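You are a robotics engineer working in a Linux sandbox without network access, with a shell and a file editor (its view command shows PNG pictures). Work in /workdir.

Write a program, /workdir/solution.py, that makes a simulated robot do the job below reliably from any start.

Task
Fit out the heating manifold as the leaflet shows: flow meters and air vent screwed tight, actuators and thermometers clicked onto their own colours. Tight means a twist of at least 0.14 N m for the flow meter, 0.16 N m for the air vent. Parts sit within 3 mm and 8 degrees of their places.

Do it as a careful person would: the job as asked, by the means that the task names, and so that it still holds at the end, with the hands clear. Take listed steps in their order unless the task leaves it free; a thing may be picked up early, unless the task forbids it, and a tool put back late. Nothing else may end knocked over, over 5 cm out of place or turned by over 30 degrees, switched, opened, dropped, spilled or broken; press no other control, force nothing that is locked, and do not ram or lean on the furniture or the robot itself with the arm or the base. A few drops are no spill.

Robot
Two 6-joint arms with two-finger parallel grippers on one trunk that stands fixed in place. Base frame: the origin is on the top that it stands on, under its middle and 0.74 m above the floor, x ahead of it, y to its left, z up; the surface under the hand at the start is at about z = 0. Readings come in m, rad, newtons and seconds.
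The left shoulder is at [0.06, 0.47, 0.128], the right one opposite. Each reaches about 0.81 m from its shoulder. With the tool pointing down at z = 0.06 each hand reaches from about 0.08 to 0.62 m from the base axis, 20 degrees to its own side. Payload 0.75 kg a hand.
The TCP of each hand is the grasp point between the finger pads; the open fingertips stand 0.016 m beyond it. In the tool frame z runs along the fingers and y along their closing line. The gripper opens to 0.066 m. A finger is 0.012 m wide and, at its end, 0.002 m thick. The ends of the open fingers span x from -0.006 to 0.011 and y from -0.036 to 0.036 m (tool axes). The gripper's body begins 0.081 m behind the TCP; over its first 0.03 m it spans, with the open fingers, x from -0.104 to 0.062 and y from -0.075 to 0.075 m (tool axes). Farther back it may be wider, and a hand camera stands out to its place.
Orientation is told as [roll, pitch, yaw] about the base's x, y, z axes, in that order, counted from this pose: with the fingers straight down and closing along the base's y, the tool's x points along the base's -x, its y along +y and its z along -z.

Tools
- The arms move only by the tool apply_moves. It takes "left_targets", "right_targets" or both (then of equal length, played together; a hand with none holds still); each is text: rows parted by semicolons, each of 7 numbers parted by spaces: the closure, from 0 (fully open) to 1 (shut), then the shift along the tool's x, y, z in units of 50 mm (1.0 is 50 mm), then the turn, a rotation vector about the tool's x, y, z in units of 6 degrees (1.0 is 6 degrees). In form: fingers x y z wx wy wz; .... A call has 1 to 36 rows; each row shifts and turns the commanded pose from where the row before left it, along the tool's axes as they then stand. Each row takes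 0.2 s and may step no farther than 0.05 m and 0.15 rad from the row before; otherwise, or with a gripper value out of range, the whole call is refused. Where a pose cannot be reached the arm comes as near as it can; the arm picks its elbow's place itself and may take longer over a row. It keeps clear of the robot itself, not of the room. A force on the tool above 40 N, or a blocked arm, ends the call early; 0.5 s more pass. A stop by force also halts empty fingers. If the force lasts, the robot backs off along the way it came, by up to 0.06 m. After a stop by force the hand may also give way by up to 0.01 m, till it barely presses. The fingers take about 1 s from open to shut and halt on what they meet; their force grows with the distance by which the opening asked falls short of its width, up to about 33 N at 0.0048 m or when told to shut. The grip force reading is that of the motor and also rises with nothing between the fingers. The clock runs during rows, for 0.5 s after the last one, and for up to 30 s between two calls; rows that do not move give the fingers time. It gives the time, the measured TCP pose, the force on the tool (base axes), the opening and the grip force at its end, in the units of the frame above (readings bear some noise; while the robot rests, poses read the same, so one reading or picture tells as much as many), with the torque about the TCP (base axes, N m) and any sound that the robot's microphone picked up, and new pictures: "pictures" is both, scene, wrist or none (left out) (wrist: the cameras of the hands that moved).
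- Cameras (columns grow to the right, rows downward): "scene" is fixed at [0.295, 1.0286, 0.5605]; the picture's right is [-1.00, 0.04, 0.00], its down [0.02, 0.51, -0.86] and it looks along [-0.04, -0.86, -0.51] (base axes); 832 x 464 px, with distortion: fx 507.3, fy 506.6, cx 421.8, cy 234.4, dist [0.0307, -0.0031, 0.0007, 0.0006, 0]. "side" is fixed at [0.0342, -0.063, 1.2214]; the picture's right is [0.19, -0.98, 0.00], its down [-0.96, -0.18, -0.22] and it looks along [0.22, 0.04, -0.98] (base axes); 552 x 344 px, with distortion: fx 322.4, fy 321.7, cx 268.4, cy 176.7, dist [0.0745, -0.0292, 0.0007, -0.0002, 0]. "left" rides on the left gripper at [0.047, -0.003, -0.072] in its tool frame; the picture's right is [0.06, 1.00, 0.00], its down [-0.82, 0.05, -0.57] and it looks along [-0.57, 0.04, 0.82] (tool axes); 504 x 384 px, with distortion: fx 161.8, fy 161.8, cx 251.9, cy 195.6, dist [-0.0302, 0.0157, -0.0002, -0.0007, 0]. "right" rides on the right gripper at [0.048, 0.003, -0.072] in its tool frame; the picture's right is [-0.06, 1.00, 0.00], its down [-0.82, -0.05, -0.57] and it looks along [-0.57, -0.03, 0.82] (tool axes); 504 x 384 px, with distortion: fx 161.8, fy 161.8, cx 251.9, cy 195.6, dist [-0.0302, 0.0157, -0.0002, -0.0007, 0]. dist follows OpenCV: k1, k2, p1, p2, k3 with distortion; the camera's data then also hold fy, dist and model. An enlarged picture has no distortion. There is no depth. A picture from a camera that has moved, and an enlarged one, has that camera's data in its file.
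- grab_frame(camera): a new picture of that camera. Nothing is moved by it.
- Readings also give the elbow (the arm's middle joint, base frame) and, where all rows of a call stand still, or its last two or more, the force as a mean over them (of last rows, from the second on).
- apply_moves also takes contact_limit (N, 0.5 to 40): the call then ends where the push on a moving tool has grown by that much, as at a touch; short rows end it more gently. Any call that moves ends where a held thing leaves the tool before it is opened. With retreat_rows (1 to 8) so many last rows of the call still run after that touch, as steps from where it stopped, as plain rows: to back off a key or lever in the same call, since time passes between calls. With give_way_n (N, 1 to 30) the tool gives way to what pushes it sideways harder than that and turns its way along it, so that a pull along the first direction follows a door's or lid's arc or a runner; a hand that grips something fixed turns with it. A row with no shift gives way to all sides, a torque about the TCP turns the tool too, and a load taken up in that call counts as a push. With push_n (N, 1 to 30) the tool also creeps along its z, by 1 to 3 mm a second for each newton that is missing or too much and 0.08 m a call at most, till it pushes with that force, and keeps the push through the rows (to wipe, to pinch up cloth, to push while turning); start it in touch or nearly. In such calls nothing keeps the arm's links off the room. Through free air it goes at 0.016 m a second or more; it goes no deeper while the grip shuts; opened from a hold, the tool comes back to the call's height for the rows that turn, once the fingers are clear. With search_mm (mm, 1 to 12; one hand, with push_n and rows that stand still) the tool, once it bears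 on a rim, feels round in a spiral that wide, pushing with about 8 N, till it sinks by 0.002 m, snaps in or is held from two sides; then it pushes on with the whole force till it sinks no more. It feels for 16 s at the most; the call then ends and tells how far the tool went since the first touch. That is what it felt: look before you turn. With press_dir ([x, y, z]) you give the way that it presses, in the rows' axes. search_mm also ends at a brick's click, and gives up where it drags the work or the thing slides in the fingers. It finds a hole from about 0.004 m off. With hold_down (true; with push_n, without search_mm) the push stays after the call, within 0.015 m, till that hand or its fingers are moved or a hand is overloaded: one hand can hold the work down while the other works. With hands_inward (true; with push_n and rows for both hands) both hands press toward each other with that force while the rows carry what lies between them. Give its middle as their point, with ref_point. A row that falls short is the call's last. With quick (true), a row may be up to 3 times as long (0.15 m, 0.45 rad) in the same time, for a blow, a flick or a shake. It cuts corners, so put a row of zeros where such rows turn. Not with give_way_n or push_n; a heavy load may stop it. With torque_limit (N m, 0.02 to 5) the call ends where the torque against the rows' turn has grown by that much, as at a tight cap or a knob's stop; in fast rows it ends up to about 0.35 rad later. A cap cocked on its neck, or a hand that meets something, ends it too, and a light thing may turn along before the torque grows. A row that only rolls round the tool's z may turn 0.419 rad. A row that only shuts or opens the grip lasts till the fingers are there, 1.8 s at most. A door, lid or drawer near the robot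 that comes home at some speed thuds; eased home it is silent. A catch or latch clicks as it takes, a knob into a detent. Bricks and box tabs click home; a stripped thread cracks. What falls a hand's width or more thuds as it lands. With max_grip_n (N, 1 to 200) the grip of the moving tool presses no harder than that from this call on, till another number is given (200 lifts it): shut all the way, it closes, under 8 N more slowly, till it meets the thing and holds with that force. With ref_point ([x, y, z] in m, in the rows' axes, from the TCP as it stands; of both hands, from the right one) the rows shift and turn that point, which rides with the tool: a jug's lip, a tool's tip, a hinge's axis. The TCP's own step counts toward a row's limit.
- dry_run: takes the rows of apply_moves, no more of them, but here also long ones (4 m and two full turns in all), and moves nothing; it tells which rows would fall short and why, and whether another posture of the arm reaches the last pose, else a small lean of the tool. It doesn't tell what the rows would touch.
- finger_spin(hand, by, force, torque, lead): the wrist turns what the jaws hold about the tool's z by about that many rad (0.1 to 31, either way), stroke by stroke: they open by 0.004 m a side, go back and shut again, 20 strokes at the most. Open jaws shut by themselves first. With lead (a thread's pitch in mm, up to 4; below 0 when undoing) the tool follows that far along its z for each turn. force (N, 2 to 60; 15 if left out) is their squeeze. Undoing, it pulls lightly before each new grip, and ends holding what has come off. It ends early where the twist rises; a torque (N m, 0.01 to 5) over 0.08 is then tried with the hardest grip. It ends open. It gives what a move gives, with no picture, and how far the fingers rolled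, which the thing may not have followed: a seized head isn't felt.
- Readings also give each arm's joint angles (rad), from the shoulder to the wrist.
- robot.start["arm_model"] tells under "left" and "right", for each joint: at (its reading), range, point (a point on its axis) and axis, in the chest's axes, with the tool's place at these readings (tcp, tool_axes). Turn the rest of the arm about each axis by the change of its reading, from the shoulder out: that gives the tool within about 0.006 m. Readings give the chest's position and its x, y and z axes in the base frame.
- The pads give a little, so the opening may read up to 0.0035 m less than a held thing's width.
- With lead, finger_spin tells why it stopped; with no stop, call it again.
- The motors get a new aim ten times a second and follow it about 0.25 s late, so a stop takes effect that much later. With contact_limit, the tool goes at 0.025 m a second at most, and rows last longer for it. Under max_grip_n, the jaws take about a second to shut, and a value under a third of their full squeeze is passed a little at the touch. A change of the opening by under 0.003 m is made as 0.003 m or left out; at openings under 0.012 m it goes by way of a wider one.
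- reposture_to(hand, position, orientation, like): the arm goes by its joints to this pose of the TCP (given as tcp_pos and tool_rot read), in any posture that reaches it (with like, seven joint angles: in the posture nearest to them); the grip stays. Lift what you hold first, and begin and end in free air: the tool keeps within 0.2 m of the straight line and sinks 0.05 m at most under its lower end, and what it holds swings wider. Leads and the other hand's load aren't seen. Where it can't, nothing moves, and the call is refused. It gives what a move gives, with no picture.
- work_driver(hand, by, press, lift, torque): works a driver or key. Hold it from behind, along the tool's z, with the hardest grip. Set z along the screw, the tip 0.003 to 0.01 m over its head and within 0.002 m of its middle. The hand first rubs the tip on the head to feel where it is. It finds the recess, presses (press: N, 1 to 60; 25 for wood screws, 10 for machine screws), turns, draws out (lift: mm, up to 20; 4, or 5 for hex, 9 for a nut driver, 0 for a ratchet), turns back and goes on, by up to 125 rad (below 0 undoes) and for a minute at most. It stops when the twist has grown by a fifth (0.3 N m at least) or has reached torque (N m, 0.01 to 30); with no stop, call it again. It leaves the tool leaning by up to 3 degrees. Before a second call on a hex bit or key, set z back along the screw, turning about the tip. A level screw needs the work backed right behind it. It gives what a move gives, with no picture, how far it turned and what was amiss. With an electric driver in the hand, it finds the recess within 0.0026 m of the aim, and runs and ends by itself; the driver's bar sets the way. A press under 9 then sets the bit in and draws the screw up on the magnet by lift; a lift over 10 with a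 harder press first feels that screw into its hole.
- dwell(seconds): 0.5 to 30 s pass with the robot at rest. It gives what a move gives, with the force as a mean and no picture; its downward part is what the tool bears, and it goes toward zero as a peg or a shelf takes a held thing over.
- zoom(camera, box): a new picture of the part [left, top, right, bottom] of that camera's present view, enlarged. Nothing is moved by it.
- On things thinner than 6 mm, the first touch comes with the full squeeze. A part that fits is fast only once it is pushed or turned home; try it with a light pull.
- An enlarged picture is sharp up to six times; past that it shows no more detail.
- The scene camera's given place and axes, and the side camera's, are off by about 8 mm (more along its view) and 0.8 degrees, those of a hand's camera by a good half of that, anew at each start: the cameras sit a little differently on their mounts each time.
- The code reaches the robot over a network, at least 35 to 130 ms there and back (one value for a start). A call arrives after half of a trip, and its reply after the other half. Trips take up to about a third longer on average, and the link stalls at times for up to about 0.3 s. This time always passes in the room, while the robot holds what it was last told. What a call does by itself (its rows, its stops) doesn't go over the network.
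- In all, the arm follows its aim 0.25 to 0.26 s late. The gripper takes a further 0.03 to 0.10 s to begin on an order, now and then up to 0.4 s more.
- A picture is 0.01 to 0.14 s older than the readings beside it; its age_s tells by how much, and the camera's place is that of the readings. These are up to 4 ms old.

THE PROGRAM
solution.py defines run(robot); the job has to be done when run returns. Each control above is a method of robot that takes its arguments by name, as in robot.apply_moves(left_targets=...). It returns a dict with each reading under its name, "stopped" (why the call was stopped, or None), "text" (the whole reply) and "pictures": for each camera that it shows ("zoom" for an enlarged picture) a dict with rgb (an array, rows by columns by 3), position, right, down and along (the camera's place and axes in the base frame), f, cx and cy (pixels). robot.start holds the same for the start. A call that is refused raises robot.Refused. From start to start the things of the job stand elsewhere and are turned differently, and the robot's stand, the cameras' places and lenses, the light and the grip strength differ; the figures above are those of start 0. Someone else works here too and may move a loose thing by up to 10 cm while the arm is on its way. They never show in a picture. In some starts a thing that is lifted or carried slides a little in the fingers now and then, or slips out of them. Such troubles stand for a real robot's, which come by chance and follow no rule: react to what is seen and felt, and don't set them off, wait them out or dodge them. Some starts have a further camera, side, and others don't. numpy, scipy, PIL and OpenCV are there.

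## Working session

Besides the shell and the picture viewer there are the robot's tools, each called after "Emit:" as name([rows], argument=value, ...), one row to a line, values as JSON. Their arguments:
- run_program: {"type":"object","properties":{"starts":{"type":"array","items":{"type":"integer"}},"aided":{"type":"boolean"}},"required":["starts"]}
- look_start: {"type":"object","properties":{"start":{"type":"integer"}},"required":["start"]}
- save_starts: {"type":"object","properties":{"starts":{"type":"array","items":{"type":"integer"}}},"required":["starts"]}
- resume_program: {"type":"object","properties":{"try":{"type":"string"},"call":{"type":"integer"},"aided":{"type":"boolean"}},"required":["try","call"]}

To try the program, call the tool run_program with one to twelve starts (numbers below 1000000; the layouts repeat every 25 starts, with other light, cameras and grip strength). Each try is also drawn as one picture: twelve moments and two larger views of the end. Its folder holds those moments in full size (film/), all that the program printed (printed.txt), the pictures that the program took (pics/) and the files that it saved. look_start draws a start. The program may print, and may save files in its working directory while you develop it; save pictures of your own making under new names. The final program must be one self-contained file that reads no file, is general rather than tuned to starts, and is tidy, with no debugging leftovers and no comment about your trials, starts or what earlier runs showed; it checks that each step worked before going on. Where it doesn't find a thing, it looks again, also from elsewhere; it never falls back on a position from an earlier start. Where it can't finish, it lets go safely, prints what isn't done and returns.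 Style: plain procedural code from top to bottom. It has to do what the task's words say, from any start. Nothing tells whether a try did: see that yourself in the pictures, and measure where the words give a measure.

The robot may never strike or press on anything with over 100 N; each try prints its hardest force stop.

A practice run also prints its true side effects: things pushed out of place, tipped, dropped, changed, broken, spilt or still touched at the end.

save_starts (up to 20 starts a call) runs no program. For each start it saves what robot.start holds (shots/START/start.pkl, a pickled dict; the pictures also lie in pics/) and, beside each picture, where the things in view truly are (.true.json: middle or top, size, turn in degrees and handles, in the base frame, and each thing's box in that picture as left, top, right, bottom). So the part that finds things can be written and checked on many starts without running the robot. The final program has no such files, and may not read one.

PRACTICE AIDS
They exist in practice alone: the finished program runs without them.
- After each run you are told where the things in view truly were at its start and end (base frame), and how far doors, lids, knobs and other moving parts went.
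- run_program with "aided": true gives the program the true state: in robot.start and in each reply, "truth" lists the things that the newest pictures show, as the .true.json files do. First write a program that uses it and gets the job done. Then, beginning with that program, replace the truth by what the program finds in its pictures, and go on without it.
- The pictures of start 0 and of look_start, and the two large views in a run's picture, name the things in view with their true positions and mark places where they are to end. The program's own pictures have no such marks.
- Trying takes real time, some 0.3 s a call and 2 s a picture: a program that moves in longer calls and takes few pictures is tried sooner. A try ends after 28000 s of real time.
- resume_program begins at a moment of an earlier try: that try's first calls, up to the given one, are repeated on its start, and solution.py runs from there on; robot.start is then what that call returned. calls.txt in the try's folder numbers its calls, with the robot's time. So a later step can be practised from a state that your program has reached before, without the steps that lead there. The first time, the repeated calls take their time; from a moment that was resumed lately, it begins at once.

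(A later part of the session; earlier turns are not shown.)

```bash
cd /workdir && cat src/d_see.py src/e_calib.py
```

```text
# ---------------------------------------------------------------- seeing

def project(view, points):
    local = (points - view["p"]) @ view["R"]
    return local[..., :2] / np.maximum(local[..., 2:], 1e-3) * view["f"] + view["centre"]


def look(arm, points, margin):
    """An enlarged picture of the hand camera that shows these points and a margin round them."""
    lens = arm["lens"]
    p, R = camera_pose(arm)
    pixels = project(dict(lens, p=p, R=R), np.vstack([points + margin * side for side in (*R.T[:2], *-R.T[:2])]))
    low, high = (np.clip(corner, 0, lens["size"]) for corner in (pixels.min(0), pixels.max(0)))
    size = lens["size"] * max(((high - low) / lens["size"]).max(), .2)
    corner = np.clip((low + high - size) / 2, 0, lens["size"] - size)
    reply = arm["robot"].zoom(camera=arm["side"], box=[int(value) for value in (*corner, *(corner + size))])
    arm["clicks"] += clicked(reply)
    picture = reply["pictures"]["zoom"]
    rgb = picture["rgb"]
    p, R = camera_pose(arm)
    view = dict(p=p, R=R, f=picture["f"], centre=np.array([picture["cx"], picture["cy"]]), rgb=rgb, q=arm["q"],
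                lab=cv2.cvtColor(cv2.GaussianBlur(np.float32(rgb) / 255, (0, 0), .9), cv2.COLOR_RGB2Lab))
    p, R = tool_pose(arm)
    view["masked"] = np.zeros(rgb.shape[:2], np.uint8)
    for heights in ([.0165, 0, -.035], [-.035, -.052, -.062]):
        for finger in finger_points(arm["gap"] - .001, heights):
            paint_hull(view, view["masked"], p + finger @ R.T, 1)
    view["masked"] = cv2.dilate(view["masked"], np.ones((5, 5), np.uint8))
    keep_view(arm, view)  #dbg
    return view


def paint_hull(view, image, points, value):
    """Paints the convex body round these points, as far as it lies in front of the camera."""
    depths = (points - view["p"]) @ view["R"][:, 2] - .01
    ahead, behind = grid(np.flatnonzero(depths > 0), np.flatnonzero(depths <= 0))
    cuts = points[ahead] + (points[behind] - points[ahead]) * (depths[ahead] / (depths[ahead] - depths[behind]))[:, None]
    if (depths > 0).any():
        cv2.fillConvexPoly(image, cv2.convexHull(np.int32(project(view, np.vstack([points[depths > 0], cuts])))), value)


def sample(image, pixels):
    """The image's values at these pixels, read between the pixels' centres."""
    pixels = np.float32(pixels)
    return cv2.remap(image, pixels[..., 0], pixels[..., 1], cv2.INTER_LINEAR, borderMode=cv2.BORDER_REPLICATE)


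def hidden(shape, points, eye):
    """Which points the shape hides from the eye, all in the shape's axes."""
    rays = unit(eye - points)
    centre = UP * (shape["low"] + shape["high"]) / 2
    nearest = ((centre - points) * rays).sum(1)
    half = np.sqrt(np.maximum(shape["radius"] ** 2 + (shape["high"] - centre[2]) ** 2 - norm(centre - points) ** 2 + nearest ** 2, 0))
    probes = points[:, None] + (np.maximum(nearest + half, 0)[:, None] * np.linspace(0, 1, 36) ** 1.3)[..., None] * rays[:, None]
    rows = np.clip(((probes[..., 2] - shape["low"]) * 4000 + 4.5).astype(int), 0, len(shape["opaque"]) - 1)
    columns = np.minimum((np.hypot(probes[..., 0], probes[..., 1]) * 4000 + .5).astype(int), 99)
    return shape["opaque"][rows, columns].any(1)


def outline(shape, eye, spacing):
    """The edges that the eye sees, in the shape's axes: rows of point, direction, and whether it is a thin line."""
    off_axis, bearing = np.hypot(eye[0], eye[1]), np.arctan2(eye[1], eye[0])
    looks, normals, rows = shape["looks"], shape["normals"], []

    def ring_angles(r):
        count = max(8, int(2 * np.pi * r / spacing))
        return (np.arange(count) + .5) * 2 * np.pi / count

    def add(r, z, angles, around, outward, upward, thin=0):
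        c, s = np.cos(angles + bearing), np.sin(angles + bearing)
        rows.append(np.column_stack(np.broadcast_arrays(r * c, r * s, z, outward * c - around * s, outward * s + around * c, upward, thin)))

    for i, (r, z) in enumerate(shape["corners"]):
        if r > 0 and looks[i] and looks[i - 1]:
            angles = ring_angles(r)
            before, after = (n[0] * (off_axis * np.cos(angles) - r) + n[1] * (eye[2] - z) > 0 for n in (normals[i - 1], normals[i]))
            sharp = looks[i] != looks[i - 1] or normals[i] @ normals[i - 1] < .5
            convex = normals[i - 1] @ shape["steps"][i] < 0
            add(r, z, angles[(before & after & sharp) | ((before ^ after) & convex)], 1, 0, 0)
        step = shape["steps"][i]
        if normals[i, 0] > .2 and looks[i] and norm(step) > .0012:
            cosine = (r - normals[i, 1] * (eye[2] - z) / normals[i, 0]) / max(off_axis, 1e-6)
            count = max(1, int(norm(step) / spacing))
            shares = (np.arange(count) + .5) / count
            for sign in (1, -1) if abs(cosine) < 1 else ():
                add(r + shares * step[0], z + shares * step[1], sign * np.arccos(cosine), 0, *unit(step))
    for r, z in shape["lines"]:
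        add(r, z, ring_angles(r), 1, 0, 0, 1)
    rows = np.vstack(rows)
    return rows[~hidden(shape, rows[:, :3], eye)]


def in_sight(view, thing):
    pixel, depth = project(view, middle(thing)), (middle(thing) - view["p"]) @ view["R"][:, 2]
    return depth > .03 and (abs(pixel - np.array(view["rgb"].shape[1::-1]) / 2) < np.array(view["rgb"].shape[1::-1]) / 2 + .03 * view["f"] / depth).all()


def depth_map(view, things):
    """How far the nearest of the things is at each pixel; the fingers hide all."""
    depths = np.full(view["masked"].shape, 9, np.float32)
    for thing in sorted(things, key=lambda thing: -norm(middle(thing) - view["p"])):
        if in_sight(view, thing):
            paint_hull(view, depths, hull_of(thing), float(norm(middle(thing) - view["p"])))
    return np.where(view["masked"], np.float32(0), depths)


def edges_of(view, things, depths):
    """The visible edges of the things: points, directions, thin-line marks, and whose they are."""
    found = [np.zeros((0, 8))]
    for index, thing in enumerate(things):
        if in_sight(view, thing):
            R, distance = frame_of(thing["axis"]), norm(middle(thing) - view["p"])
            rows = outline(SHAPES[thing["name"]], (view["p"] - thing["foot"]) @ R, max(.0007, 4 * distance / view["f"]))
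            rows = rows[rows[:, 2] >= thing.get("sunk", -1)]
            points = thing["foot"] + rows[:, :3] @ R.T
            pixels = np.round(project(view, points)).astype(int)
            seen = (pixels > 3).all(1) & (pixels < np.subtract(depths.shape[::-1], 4)).all(1)
            seen[seen] = depths[pixels[seen, 1], pixels[seen, 0]] > distance - .006
            found.append(np.column_stack([points, rows[:, 3:6] @ R.T, rows[:, 6], np.full(len(rows), index)])[seen])
    found = np.vstack(found)
    return found[:, :3], found[:, 3:6], found[:, 6] > 0, found[:, 7].astype(int)


def match_edges(view, points, directions, thin, reach):
    """For each expected edge its normal in the picture, how far along it the true edge lies, and how clear that is."""
    pixels = project(view, points)
    along = unit(project(view, points + directions * 1e-4) - pixels)
    normals = along[:, ::-1] * [-1, 1]
    offsets = np.arange(-int(2.5 * reach) - 4, int(2.5 * reach) + 5)
    across = sum(sample(view["lab"], (pixels + side * along)[:, None] + offsets[:, None] * normals[:, None]) for side in (-1.5, 0, 1.5)) / 3
    light = across[..., 0]
    ridge = np.minimum(light[:, 4:], light[:, :-4]) / 2 + (light[:, 4:] + light[:, :-4]) / 4 - light[:, 2:-2]
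    contrast = np.where(thin[:, None], np.maximum(ridge, 0) * 1.5, norm(across[:, 3:-1] - across[:, 1:-3]))
    before, here, after = contrast[:, :-2], contrast[:, 1:-1], contrast[:, 2:]
    merit = ((here >= before) & (here > after)) * here / (here + 12) * np.exp(-.5 * (offsets[3:-3] / reach) ** 2)
    best = np.arange(len(points)), merit.argmax(1)
    before, here, after = before[best], here[best], after[best]
    misses = offsets[3:-3][best[1]] + np.clip(.5 * (before - after) / np.minimum(before - 2 * here + after, -1e-6), -.5, .5)
    return normals, misses, (merit[best] > 0) * here ** 2 / (here ** 2 + 25)


def fit(view, things, pivot, spread, reach, others=(), axes=np.eye(3), rounds=9):
    """Shifts the things, and turns them about the pivot, till their outlines meet the picture's edges.

    spread tells how far they may be off: shifts along and turns about the axes. Returns the moved things, the motion,
    its information matrix, the number of edge points, and the share of them that is met: closely, roughly, and by the
    weakest thing.
    """
    scale = np.kron(np.eye(2), axes) / np.array(spread)
    prior, motion = scale @ scale.T, np.zeros(6)
    result = dict(things=things, motion=motion, information=prior, quality=0., roughly=0., points=0, seen=0, weakest=0.)
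    around = depth_map(view, others)
    for k in range(rounds):
        R = turn(motion[3:])
        now = [moved(thing, pivot + motion[:3] - R @ pivot, R) for thing in things]
        points, directions, thin, owners = edges_of(view, now, np.minimum(around, depth_map(view, now)) if len(now) > 1 else around)
        if len(points) < 12:
            return dict(result, quality=0., roughly=0.)
        local = (points - view["p"]) @ view["R"]
        width = max(1.3, reach * view["f"] / np.median(local[:, 2]) * .65 ** k)
        normals, misses, clear = match_edges(view, points, directions, thin, width)
        slope = np.column_stack([normals, -(normals * local[:, :2]).sum(1) / local[:, 2]]) * view["f"] / local[:, 2:] @ view["R"].T
        J = np.hstack([slope, np.cross(points - pivot - motion[:3], slope)])
        lengths = norm(np.cross(directions, unit(points - view["p"])))
        weights = lengths * clear / (1 + (misses / (.6 * width)) ** 2) / width ** 2
        information = J.T @ (J * weights[:, None])
        motion = motion + np.linalg.solve(information + prior, J.T @ (misses * weights) - prior @ motion)
        R = turn(motion[3:])
        met, near = clear * (abs(misses) < 1.3), clear * (abs(misses) < np.maximum(1.3, .0005 * view["f"] / local[:, 2]))
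        result = dict(things=[moved(thing, pivot + motion[:3] - R @ pivot, R) for thing in things], motion=motion,
                      information=information, quality=met @ lengths / lengths.sum(), roughly=near @ lengths / lengths.sum(),
                      points=len(points), seen=(np.bincount(owners) > 8).sum(), weakest=((np.bincount(owners, met) + 4) / (np.bincount(owners) + 4)).min())
    return result


def tones_of(job, view):
    """The picture's colours as log ratios, counted from the table's wood."""
    light = np.log(np.float32(cv2.GaussianBlur(view["rgb"], (0, 0), .6)) + 12)
    tones = np.stack([light[..., 0] - light[..., 1], light[..., 1] - light[..., 2], light[..., 1]], -1)
    some = tones[::4, ::4].reshape(-1, 3)
    wood = some[(some[:, 0] > .05) & (some[:, 0] < .5) & (some[:, 1] > .17) & (some[:, 1] < .7) & (some[:, 2] > 4.3)]
    if len(wood) > 1000:
        job["wood"] = np.median(wood, 0)
    return tones - np.float32(job["wood"])


def likeness(tones):
    """For each look, from -1 to 1, how much each colour is like it rather than like wood."""
    odds = {look: sum(np.exp(-.5 * (((tones - np.float32(tone[:3])) / np.float32(tone[3:])) ** 2).sum(-1)) for tone in kinds)
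            for look, kinds in TONES.items()}
    wood = odds.pop("wood") * 3 + .02
    alike = {look: np.float32(2 * value / (value + wood) - 1) for look, value in odds.items()}
    return dict(alike, wood=np.float32(2 * (wood - .02) / (wood + np.max(list(odds.values()), 0)) - 1))


CELL = .002


def plan_view(job, view, centre, half, level):
    """The picture laid flat on a level plane round the centre, as maps of likeness. Unseen cells are zero."""
    count = 2 * int(half / CELL) + 1
    steps = (np.arange(2 * count) - count + .5) * CELL / 2
    points = np.stack([*np.meshgrid(centre[0] + steps, centre[1] + steps), np.full((2 * count,) * 2, level)], -1)
    pixels = project(view, points)
    seen = (pixels > 0).all(-1) & (pixels < view["rgb"].shape[1::-1]).all(-1) & (unit(view["p"] - points)[..., 2] > .5)
    seen &= sample(view["masked"], pixels) == 0

    def shrink(image):
        return cv2.resize(np.float32(image), (count, count), interpolation=cv2.INTER_AREA)

    seen, tones = shrink(seen) > .99, sample(tones_of(job, view), pixels)
    maps = {look: shrink(value) * seen for look, value in likeness(tones).items()}
    return dict(maps=maps, light=shrink(tones[..., 2]) * seen, seen=seen, corner=centre[:2] - count // 2 * CELL, level=level, eye=view["p"])


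def viewpoints(job, arm, target, distance, steep=.6):
    """Clear joint readings from which the hand camera looks at the target, past the fingers and from above."""
    lean, bearing, roll = grid([0, .3, .6, .9], np.arange(8) * np.pi / 4, np.arange(12) * np.pi / 6)
    R = (about(2, bearing) @ about(1, lean) @ about(2, roll - bearing) @ TOOL_DOWN)[(lean > 0) | (bearing == 0)]
    sight = unit(np.array([-.2, 0, 1]))
    R = R[(R @ sight)[:, 2] < -np.cos(steep)]
    q = joints_for(arm, target - R @ (arm["mount"][0] + sight * distance), R)
    q = q[joint_margin(q) > .03]
    return q[clearance(arm, q, hand_balls(FULL_GAP, arm["held"]), obstacles(job)) > .025]


def effort(arm, q):
    """How far the arm has to move to these joint readings."""
    return (abs(q - arm["q"]) * [1, 1, 1, .5, .5, .3]).sum(-1)


def view_from_above(job, arm, target, distance, margin, tried):
    """Takes a picture of the target from a place with a free line of sight, unlike the places already tried."""
    q = np.vstack([viewpoints(job, arm, target, distance * share, .85) for share in (1, 1.25)])
    if not len(q):
        return None
    eyes = camera_pose(arm, q)[0]
    rays = target + unit(eyes - target)[:, None] * np.arange(.03, .15, .015)[:, None]
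    free = np.min([distance_to(body, rays).min(1) for body in fixed_bodies(job) if body["centre"][2] > .03], 0)
    cost = .25 * effort(arm, q) + 2 * angle_between(eyes - target, UP) + 4 * norm(eyes - target) - 60 * np.minimum(free, .015)
    cost += sum(1.5 * np.exp(-(norm(eyes - eye) / .08) ** 2) for eye in tried)
    tried.append(eyes[cost.argmin()])
    take_turn(job, arm)
    travel(job, arm, q[cost.argmin()])
    return look(arm, target, margin)


def nearer_arm(job, point):
    return job["arms"][int(point[1] < 0)]


# ---------------------------------------------------------------- calibrating on the manifold

def guess_ports(job, view, centre, reach, headings):
    """The likeliest places of the ports near the centre, by the colours of their tops."""
    half, loose = 85, 6
    plan = plan_view(job, view, centre, reach + half * CELL, PORT_LEVEL)
    off = np.hypot(*np.mgrid[-12:13, -12:13]) * CELL
    kernel = np.float32((off < .014) - .45 * (abs(off - .021) < .004))
    tops = {look: cv2.filter2D(np.maximum(plan["maps"][look], 0), -1, kernel) for look in ("brass", "red", "blue")}
    strain = (np.mgrid[-loose:loose + 1, -loose:loose + 1] ** 2).sum(0) * .8
    nearby = {look: grey_dilation(top, structure=-strain) for look, top in tops.items()}
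    span, layouts, scores = len(plan["seen"]) - 2 * half, [], []
    for heading in headings:
        layouts.append([(SHAPES[port["name"]]["looks"][-2], *np.round(port["foot"][1::-1] / CELL + half).astype(int))
                        for port in ports_at(np.zeros(3), about(2, heading))])
        scores.append(sum(nearby[look][i:i + span, j:j + span] for look, i, j in layouts[-1]))
    scores = np.array(scores)
    for _ in range(3):
        k, row, column = np.unravel_index(scores.argmax(), scores.shape)
        scores[:, max(row - 8, 0):row + 9, max(column - 8, 0):column + 9] = -np.inf
        ports = ports_at(np.append(plan["corner"] + np.add([column, row], half) * CELL, PORT_LEVEL), about(2, headings[k]))
        spots, weights = [], []
        for look, i, j in layouts[k]:
            window = tops[look][row + i - loose:row + i + loose + 1, column + j - loose:column + j + loose + 1] - strain / 2
            di, dj = np.unravel_index(window.argmax(), window.shape)
            spots.append(np.append(plan["corner"] + np.array([column + j + dj - loose, row + i + di - loose]) * CELL, PORT_LEVEL))
            weights.append([np.clip(window.max() / 60 - .4, 0, .6)])
        from_eye, pixels = np.array([port["foot"] for port in ports]) - view["p"], project(view, np.array(spots))

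        def misfit(motion):
            now = project(view, view["p"] + motion[:3] + from_eye @ turn(motion[3:]).T)
            return np.concatenate([((now - pixels) * weights).ravel(), motion[:3] / .02, motion[3:] / .07])

        motion = least_squares(misfit, np.zeros(6), x_scale=.01, loss="cauchy").x
        R = turn(motion[3:])
        yield [moved(port, view["p"] + motion[:3] - R @ view["p"], R) for port in ports]


def pose_of(ports):
    """The manifold's pose from its ports."""
    spots, plain = (np.array([port["foot"] for port in some[:8]]) for some in (ports, ports_at(np.zeros(3), np.eye(3))))
    return spots.mean(0), Rotation.align_vectors(spots - spots.mean(0), plain)[0].as_matrix()


def calibrate(job):
    """Solves for the manifold's place and both arms' errors from all sightings, and drops a sighting that disagrees."""
    arms = [arm for arm in job["arms"] if arm["sightings"]]
    tables = [[np.array(column) for column in zip(*arm["sightings"])] for arm in arms]

    def misses(values):
        centre, heading = values[:3], about(2, values[3])
        for arm, errors, (q, spots, axes, weights) in zip(arms, values[4:].reshape(-1, 18), tables):
            p, R = camera_pose(arm, q, errors)
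            yield apply(weights, np.hstack([(p - centre) @ heading - spots, turn_of(heading.T @ R @ back(axes))]))

    def misfit(values):
        return np.concatenate([np.vstack(list(misses(values))).ravel(), (values[2:] - expected) / spread[2:]])

    spread = np.concatenate([[.1, .1, .004, .5], *[ERROR_SPREAD] * len(arms)])
    expected = np.append(PORT_LEVEL, np.zeros(len(spread) - 3))
    values = np.concatenate([job["manifold"][0], turn_of(job["manifold"][1])[2:], *[arm["errors"] for arm in arms]])
    values = least_squares(misfit, values, x_scale=spread, loss="soft_l1", f_scale=2).x
    job["manifold"] = values[:3], about(2, values[3])
    for arm, errors, rows in zip(arms, values[4:].reshape(-1, 18), list(misses(values))):
        arm["errors"] = errors
        arm["res"] = norm(rows)  #dbg
        if len(rows) > 3 and norm(rows).max() > 10:
            del arm["sightings"][norm(rows).argmax()]
            return calibrate(job)


def note_sighting(job, arm, view, found):
    """Notes where the camera was in the manifold's axes, and how well that is known, and calibrates anew."""
    p, R = pose_of(found["things"])
    spread = np.linalg.inv(found["information"] / 4 + np.eye(6)) + np.diag(np.repeat([.0003, .0015], 3) ** 2)
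    weights = np.linalg.cholesky(np.linalg.inv(spread)).T @ np.kron(np.eye(2), R)
    arm["sightings"].append([view["q"], (view["p"] - p) @ R, R.T @ view["R"], weights])
    job["manifold"] = job["manifold"] or (p, about(2, turn_of(R)[2]))
    calibrate(job)


def seek_ports(job, arm, reach, swing, fewest):
    """Takes a wide picture and looks for the manifold's ports this far from where they are thought to be."""
    centre, R = job["manifold"] or (np.array([.3, 0, PORT_LEVEL]), np.eye(3))
    view = look(arm, np.array([port["foot"] for port in ports_at(centre, R)]), reach)
    for ports in guess_ports(job, view, centre, reach, turn_of(R)[2] + np.radians(np.arange(-swing, swing + 1, 3))):
        for slack in (.004, .002):
            found = fit(view, ports, view["p"], [.03] * 3 + [.08] * 3, slack, rounds=7)
            ports = found["things"]
        note("seek", arm["side"], found["quality"], found["weakest"], found["points"], found["seen"], (pose_of(ports)[0] - centre) * 1000); show(view, ports, "seek")  #dbg
        if found["quality"] > .7 and found["weakest"] > .4 and found["seen"] >= fewest:
            return view, found
    return view, None


def ring_votes(job, view, seats):
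    """For each seat, how much of its ring shows each of the actuators' colours."""
    angles = np.arange(48) * np.pi / 24
    ring = np.column_stack([.016 * np.cos(angles), .016 * np.sin(angles), np.full(48, -.0135)])
    pixels = project(view, np.array([seat["foot"] + ring for seat in seats]))
    facing = np.array([ring[:, :2] @ (view["p"] - seat["foot"])[:2] > 0 for seat in seats])
    seen = facing & (pixels > 0).all(-1) & (pixels < view["rgb"].shape[1::-1]).all(-1) & (sample(view["masked"], pixels) == 0)
    alike = likeness(sample(tones_of(job, view), pixels))
    return np.column_stack([(np.maximum(alike[colour], 0) * seen).sum(1) for colour in ACTUATOR_COLOURS])


def calibrate_on_manifold(job, arm):
    """Looks at the manifold from postures that differ as much as they can."""
    take_turn(job, arm)
    tried = []
    while len(arm["sightings"]) < 9:
        if len(tried) == 24:
            raise Trouble("the manifold is not seen well enough")
        centre = job["manifold"][0] if job["manifold"] else np.array([.3, 0, PORT_LEVEL])
        if len(arm["sightings"]) > 1:
            q = np.vstack([viewpoints(job, arm, centre + SHOULDERS[arm["side"]] * [0, .1, 0], distance, .7) for distance in (.17, .23)])
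            merit = np.min([norm((q - other) * [2, 2, 2, 1.5, 1.5, .6]) for other in tried], 0) - .1 * effort(arm, q)
        else:
            q = np.vstack([viewpoints(job, arm, centre, distance, .6) for distance in (.27, .33)])
            merit = abs(camera_pose(arm, q)[1][:, 1, 0]) - .05 * effort(arm, q) - sum(2 * (norm(q - other) < .5) for other in tried)
        tried.append(q[merit.argmax()])
        travel(job, arm, tried[-1])
        search = (.03, 6, 7) if len(arm["sightings"]) > 1 else (.08, 15, 10) if job["manifold"] else (.2, 24, 10)
        view, found = seek_ports(job, arm, *search)
        if found:
            note_sighting(job, arm, view, found)
            job["rings"] += ring_votes(job, view, found["things"][4:8])
```

```bash
cd /workdir && cat src/f_find.py
```

```text
# ---------------------------------------------------------------- finding the leaflet and the loose parts

SEARCH_LEVEL = .015
SEARCH_SPOTS = np.column_stack(grid(np.arange(0, .7, .02), np.arange(-.76, .7, .02), [SEARCH_LEVEL]))


def find_leaflet(job):
    """Finds the leaflet's foot as the near edge of a wide white patch behind the manifold."""
    centre, white, tried = job["manifold"][0] * [1, 1, 0] + [.24, 0, 0], 0, []
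    x, y = np.meshgrid(np.arange(-60, 61) * CELL, np.arange(-140, 141) * CELL)
    headings = np.radians(np.arange(-18, 19, 1.5))
    for count, arm in enumerate(job["arms"][::-1] * 3):
        view = view_from_above(job, arm, centre + SHOULDERS[arm["side"]] * [0, .3, 0] - [.03, 0, 0], .33, .3, tried)
        if not view:
            continue
        plan = plan_view(job, view, centre, .46, 0)
        white = white + np.maximum(plan["maps"]["white"], plan["maps"]["grey"])
        scores = []
        for heading in headings:
            behind, along = x * np.cos(heading) + y * np.sin(heading), abs(y * np.cos(heading) - x * np.sin(heading))
            edge = np.where((behind > 0) & (along < .215), 1, -1) * (abs(behind) < .025) * (along < .25)
            scores.append(cv2.matchTemplate(np.clip(white, -1, 1), np.float32(edge / abs(edge).sum()), cv2.TM_CCORR))
        k, row, column = np.unravel_index(np.argmax(scores), np.shape(scores))
        note("leaflet", scores[k][row, column], np.degrees(headings[k]), (plan["corner"] + np.add([column, row], [60, 140]) * CELL) * 1000)  #dbg
        if count and scores[k][row, column] > .7:
            job["leaflet"] = leaflet_body(np.append(plan["corner"] + np.add([column, row], [60, 140]) * CELL, 0), headings[k], .225)
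            return
    raise Trouble("the leaflet is not found")


def match_holes(dark, holes):
    """Where these holes best fit a map of dark spots: the mean and the least darkness, the map's cell, and the heading."""
    margin, options = 48, []
    span = len(dark) - 2 * margin
    for heading in np.radians(np.arange(-24, 25, 1.5)):
        cells = np.round(np.array(holes) / 1000 @ about(2, heading)[:2, :2].T / CELL).astype(int) + margin
        layers = np.array([dark[row:row + span, column:column + span] for column, row in cells])
        row, column = np.unravel_index(layers.sum(0).argmax(), (span, span))
        options.append((layers[:, row, column].mean(), layers[:, row, column].min(), (column + margin, row + margin), heading))
    return max(options)


def find_rack(job, number):
    """Finds a wooden rack beside the manifold by its holes."""
    place, half, holes = RACKS[number]
    centre, dark, tried = job["manifold"][0] * [1, 1, 0] + [*np.divide(place, 1000), RACK_HEIGHT], 0, []
    off = np.hypot(*np.mgrid[-6:7, -6:7]) * CELL
    for count in range(4):
        view = view_from_above(job, nearer_arm(job, centre), centre, .26, .17, tried)
        if not view:
            continue
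        plan = plan_view(job, without_fixtures(job, view), centre, .2, RACK_HEIGHT)
        around = cv2.erode(plan["light"], np.uint8(abs(off - .011) < .001))
        dark = np.maximum(dark, cv2.GaussianBlur(np.clip(around - plan["light"], 0, 1), (0, 0), 1.5))
        mean, least, cell, heading = match_holes(dark, holes)
        note("rack", mean, least, (plan["corner"] + np.multiply(cell, CELL) - centre[:2]) * 1000, np.degrees(heading))  #dbg
        if least > .15 or (count == 3 and mean > .2):
            body = box([*(plan["corner"] + np.multiply(cell, CELL)), 0], [*np.divide(half, 1000), RACK_HEIGHT], about(2, heading))
            job["racks"][number] = dict(body, slack=.001)
            return


def without_fixtures(job, view):
    """The view with all that is tall and in its place masked out."""
    masked = view["masked"].copy()
    hulls = [hull_of(part) for part in job["parts"] if "port" in part]
    for body in fixed_bodies(job):
        half = body["half"]
        if len(half) == 3:
            corners = np.column_stack(grid(*[[-1, 1]] * 3)) * half
        else:
            angle, end = grid(np.arange(12) * np.pi / 6, [-1, 1])
            corners = np.column_stack([half[0] * np.cos(angle), half[0] * np.sin(angle), half[1] * end])
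        hulls.append(np.maximum(body["centre"] + corners @ body["R"].T, [-9, -9, 0]))
    for hull in hulls:
        paint_hull(view, masked, hull, 1)
    return dict(view, masked=masked)


def looks_of(shape, R):
    """How the points of the skin look in these axes. Steel mirrors the table unless it faces upward."""
    _, normals, _, looks = shape["skin"]
    return np.where((looks == "steel") & (normals @ R[2] > .4), "grey", looks)


def stamp(plan, part, half):
    """For each look of the part, how much it would cover of the plan's cells round the part's middle."""
    shape, R = SHAPES[part["name"]], frame_of(part["axis"])
    (points, normals, areas, _), looks = shape["skin"], looks_of(shape, R)
    eye = (plan["eye"] - part["foot"]) @ R
    facing = (normals * unit(eye - points)).sum(1)
    seen = (facing > 0) & (looks != "steel")
    seen[seen] = ~hidden(shape, points[seen], eye)
    points, looks = part["foot"] + points[seen] @ R.T, looks[seen]
    rays = unit(plan["eye"] - points)
    flat = points - rays * ((points[:, 2] - plan["level"]) / rays[:, 2])[:, None]
    columns, rows = np.clip(np.round((flat - middle(part))[:, :2] / CELL).astype(int) + half, 0, 2 * half).T
    cells, weights, size = rows * (2 * half + 1) + columns, (facing * areas)[seen] / rays[:, 2] / CELL ** 2, 2 * half + 1
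    return {look: np.float32(np.bincount(cells[looks == look], weights[looks == look], size * size)).reshape(size, size)
            for look in set(looks)}


def guesses_at(job, plan, row, column, names, slack=0):
    """The parts, each at its best resting pose, whose colours would best explain the plan within slack cells of this one."""
    half, reach = 24, 14
    windows = {look: np.pad(cells, half + reach)[row:row + 2 * (half + reach) + 1, column:column + 2 * (half + reach) + 1]
               for look, cells in plan["maps"].items()}
    spot, guesses = np.append(plan["corner"] + np.array([column, row]) * CELL, 0), []
    levels = [0] + [RACK_HEIGHT] * any(distance_to(rack, spot) < .005 for rack in job["racks"].values())
    for name in names:
        if (windows.get(name.split()[0], windows["brass"] * 0 + 1) > 0).sum() < 12:
            continue
        for lean, level in zip(*grid(RESTS[name.split()[-1]], levels)):
            best = -np.inf, None
            for heading in np.arange(20) * np.pi / 10 if lean % 180 else [0]:
                part = raised(resting(name, np.radians(lean), heading, spot), level)
                cells = stamp(plan, part, half)
                score = sum(cv2.matchTemplate(windows[look], weights, cv2.TM_CCORR) for look, weights in cells.items())
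                covered = cv2.dilate(cv2.GaussianBlur(sum(cells.values()), (0, 0), 1.2), np.ones((2 * slack + 1,) * 2))
                score = np.where(covered[::-1, ::-1][half - reach:half + reach + 1, half - reach:half + reach + 1] > .3, score, -np.inf)
                shift = np.subtract(np.unravel_index(score.argmax(), score.shape)[::-1], reach) * CELL
                if score.max() > best[0]:
                    best = score.max(), dict(part, foot=part["foot"] + [*shift, 0])
            guesses.append(best)
    most = max([score for score, _ in guesses] + [20])
    return [part for score, part in sorted(guesses, key=lambda guess: -guess[0])[:5] if score > .7 * most]


def colour_match(job, view, part):
    """From -1 to 1, how well the picture's colours suit the part, its own colour, and wood round it."""
    shape, R = SHAPES[part["name"]], frame_of(part["axis"])
    (points, normals, areas, _), looks = shape["skin"], looks_of(shape, R)
    eye = (view["p"] - part["foot"]) @ R
    weights = np.maximum((normals * unit(eye - points)).sum(1), 0) * areas * ~hidden(shape, points, eye) * (looks != "steel")
    pixels = project(view, part["foot"] + points @ R.T)
    rim = cv2.convexHull(np.float32(pixels))[:, 0]
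    rim = np.linspace(rim, np.roll(rim, 1, 0), 4).reshape(-1, 2)
    rim = rim + unit(rim - pixels.mean(0)) * .006 * view["f"] / norm(middle(part) - view["p"])
    pixels, looks, weights = np.vstack([pixels, rim])[None], np.append(looks, ["wood"] * len(rim)), np.append(weights, [1e-5] * len(rim))
    weights *= (sample(view["masked"], pixels)[0] == 0) & (pixels[0] > 0).all(1) & (pixels[0] < view["rgb"].shape[1::-1]).all(1)
    suits = sum(np.where(looks == look, values, 0) for look, values in likeness(sample(tones_of(job, view), pixels)[0]).items())
    return [(suits * weights)[some].sum() / (weights[some].sum() + 1e-5) for some in (looks != "wood", looks == part["name"].split()[0], looks == "wood")]


def measure_loose(job, view, part, slack):
    """The part as this picture shows it near its supposed pose, with the trust that it deserves.

    Of parts that differ only in colour it is the one that all pictures so far speak for.
    """
    others = [other for other in job["parts"] if norm(middle(other) - middle(part)) > .022]
    for reach, spread in ((slack, [slack, slack, .001, .06, .06, .2]), (.0015, [.002, .002, .0015, .06, .06, .1])):
        found = fit(view, [part], middle(part), spread, reach, others, rounds=6)
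        part = found["things"][0]
    matches = {name: colour_match(job, view, dict(part, name=name)) for name in dict.fromkeys(KIT) if name.split()[-1] == kind_of(part)}
    votes = {name: part.get("votes", {part["name"]: .1}).get(name, 0) + match[1] for name, match in matches.items()}
    name = max(votes, key=votes.get)
    whole, own, around = matches[name]
    trust = found["quality"] + .6 * whole + .5 * min(own, 0) + .3 * min(around, 0) - 8 / (found["points"] + 8)
    part = dict(part, info=(found["quality"], found["points"], whole, own, around))  #dbg
    return dict(part, name=name, votes=votes, trust=trust, sure=trust > 1 or part.get("sure", False),
                detail=view["f"] / norm(middle(part) - view["p"]))


def best_of(job, view, guesses, slack):
    """The guess that the picture bears out best. A middling one is tried again a little along its axis."""
    found = [measure_loose(job, view, guess, slack) for guess in guesses]
    for part in sorted(found, key=lambda part: -part["trust"])[:2]:
        if part["trust"] > .4 and max(other["trust"] for other in found) < 1.05 and abs(part["axis"][2]) < .7:
            found += [measure_loose(job, view, dict(part, foot=part["foot"] + part["axis"] * [shift, shift, 0]), .002) for shift in (-.006, .006)]
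    return max(found, key=lambda part: part["trust"], default=dict(trust=-1))


def well_seen(view, points):
    """Which of these points on the table the view shows steeply and finely enough, and with room round them."""
    ring = np.array([[0, 0, 0], [.025, 0, 0], [-.025, 0, 0], [0, .025, 0], [0, -.025, 0]])
    pixels = project(view, points[:, None] + ring)
    clear = (sample(view["masked"], pixels) == 0) & (pixels > 0).all(-1) & (pixels < view["rgb"].shape[1::-1]).all(-1)
    return clear.all(1) & (unit(view["p"] - points)[:, 2] > .68) & ((points - view["p"]) @ view["R"][:, 2] / view["f"] < .0014)


def note_parts(job, view, centre, half, aim=None):
    """Brings the list of loose parts up to date with what the view shows round the centre."""
    view = without_fixtures(job, view)
    plan, borne_out = plan_view(job, view, centre, half, SEARCH_LEVEL), []
    for part in [part for part in job["parts"] if "port" not in part and in_sight(view, part)]:
        found = best_of(job, view, [part], .004)
        column, row = np.round((middle(part)[:2] - plan["corner"]) / CELL).astype(int)
        if found["trust"] < 1 and (part is aim or well_seen(view, middle(part)[None])[0]) and 0 <= min(row, column) <= max(row, column) < len(plan["seen"]):
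            fresh = best_of(job, view, guesses_at(job, plan, row, column, [part["name"]], 6), .003)
            lead = 0 if found["trust"] < .65 else .3 if found["sure"] else .1
            found = fresh if fresh["trust"] > found["trust"] + lead else found
        if "name" in found: note("again", part["name"], found["trust"], np.array(found["info"]), (middle(found) - middle(part)) * 1000)  #dbg
        if found["trust"] > .65 and (part is aim or found["detail"] > .8 * part["detail"] or well_seen(view, middle(part)[None])[0]):
            part.update(found)
            borne_out.append(found)
        elif found["trust"] < .45 and (part is aim or well_seen(view, middle(part)[None])[0]):
            forget(job, part)
    lure = np.maximum(np.max([cells for look, cells in plan["maps"].items() if look not in ("black", "glass", "wood")], 0), 0)
    table = cv2.morphologyEx(np.uint8(plan["maps"]["wood"] > .3), cv2.MORPH_OPEN, np.ones((7, 7), np.uint8))
    table = cv2.morphologyEx(table, cv2.MORPH_CLOSE, cv2.getStructuringElement(cv2.MORPH_ELLIPSE, (45, 45)))
    lure = cv2.GaussianBlur(lure * table, (0, 0), 2)
    spots = np.dstack([*np.meshgrid(*(plan["corner"][:, None] + np.arange(len(lure)) * CELL)), np.full(lure.shape, SEARCH_LEVEL)])
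    for _ in range(20):
        taken = cv2.dilate(np.uint8(depth_map(dict(view, masked=0 * view["masked"]), job["parts"]) < 9), np.ones((9, 9), np.uint8))
        lure *= sample(taken, project(view, spots)) == 0
        row, column = np.unravel_index(lure.argmax(), lure.shape)
        if lure[row, column] < .45:
            break
        cv2.circle(lure, (int(column), int(row)), 8, 0, -1)
        names = [name for name in dict.fromkeys(KIT) if sum(part["name"] == name and "port" in part for part in job["parts"]) < KIT.count(name)]
        found = best_of(job, view, guesses_at(job, plan, row, column, names), .003)
        if "name" in found: note("found", found["name"], found["trust"], np.array(found["info"]), middle(found) * 1000, found["axis"])  #dbg
        if found["trust"] > .65 and all(found["trust"] > rival["trust"] or norm(middle(rival) - middle(found)) > .022 for rival in borne_out):
            for rival in [part for part in job["parts"] if "port" not in part and norm(middle(part) - middle(found)) < .022]:
                forget(job, rival)
            job["parts"].append(found)
            borne_out.append(found)
    show(view, job["parts"], "parts")  #dbg
    return view


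def forget(job, part):
    job["parts"] = [other for other in job["parts"] if other is not part]


def loose_parts(job, name):
    return [part for part in job["parts"] if part["name"] == name and "port" not in part]


def missing(job):
    return [name for name in dict.fromkeys(KIT) if sum(part["name"] == name for part in job["parts"]) < KIT.count(name)]


def survey(job, centre=None):
    """Looks over the table, from round the centre outward, till all parts of the kit are known."""
    tried = []
    for room in (.035, .012):
        unseen = np.min([distance_to(body, SEARCH_SPOTS) for body in fixed_bodies(job)], 0) > room
        unseen &= np.min([norm(SEARCH_SPOTS - shoulder) for shoulder in SHOULDERS.values()], 0) < .74
        while unseen.sum() > 3:
            if not missing(job):
                return
            spots = SEARCH_SPOTS[unseen]
            crowd = np.exp(-(norm(spots[:, None] - spots) / .12) ** 2).sum(1)
            if centre is None:
                target = spots[(np.minimum(crowd, 70) * np.where(spots[:, 1] * SHOULDERS[job["busy"]][1] > 0, 1, .15)).argmax()]
            else:
                target = spots[(np.minimum(crowd, 20) / (.1 + norm(spots - centre))).argmax()]
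            view = view_from_above(job, nearer_arm(job, target), target, .3, .23, tried)
            unseen &= norm(SEARCH_SPOTS - target) > .035
            if view:
                unseen &= ~well_seen(note_parts(job, view, target, .3), SEARCH_SPOTS)
```

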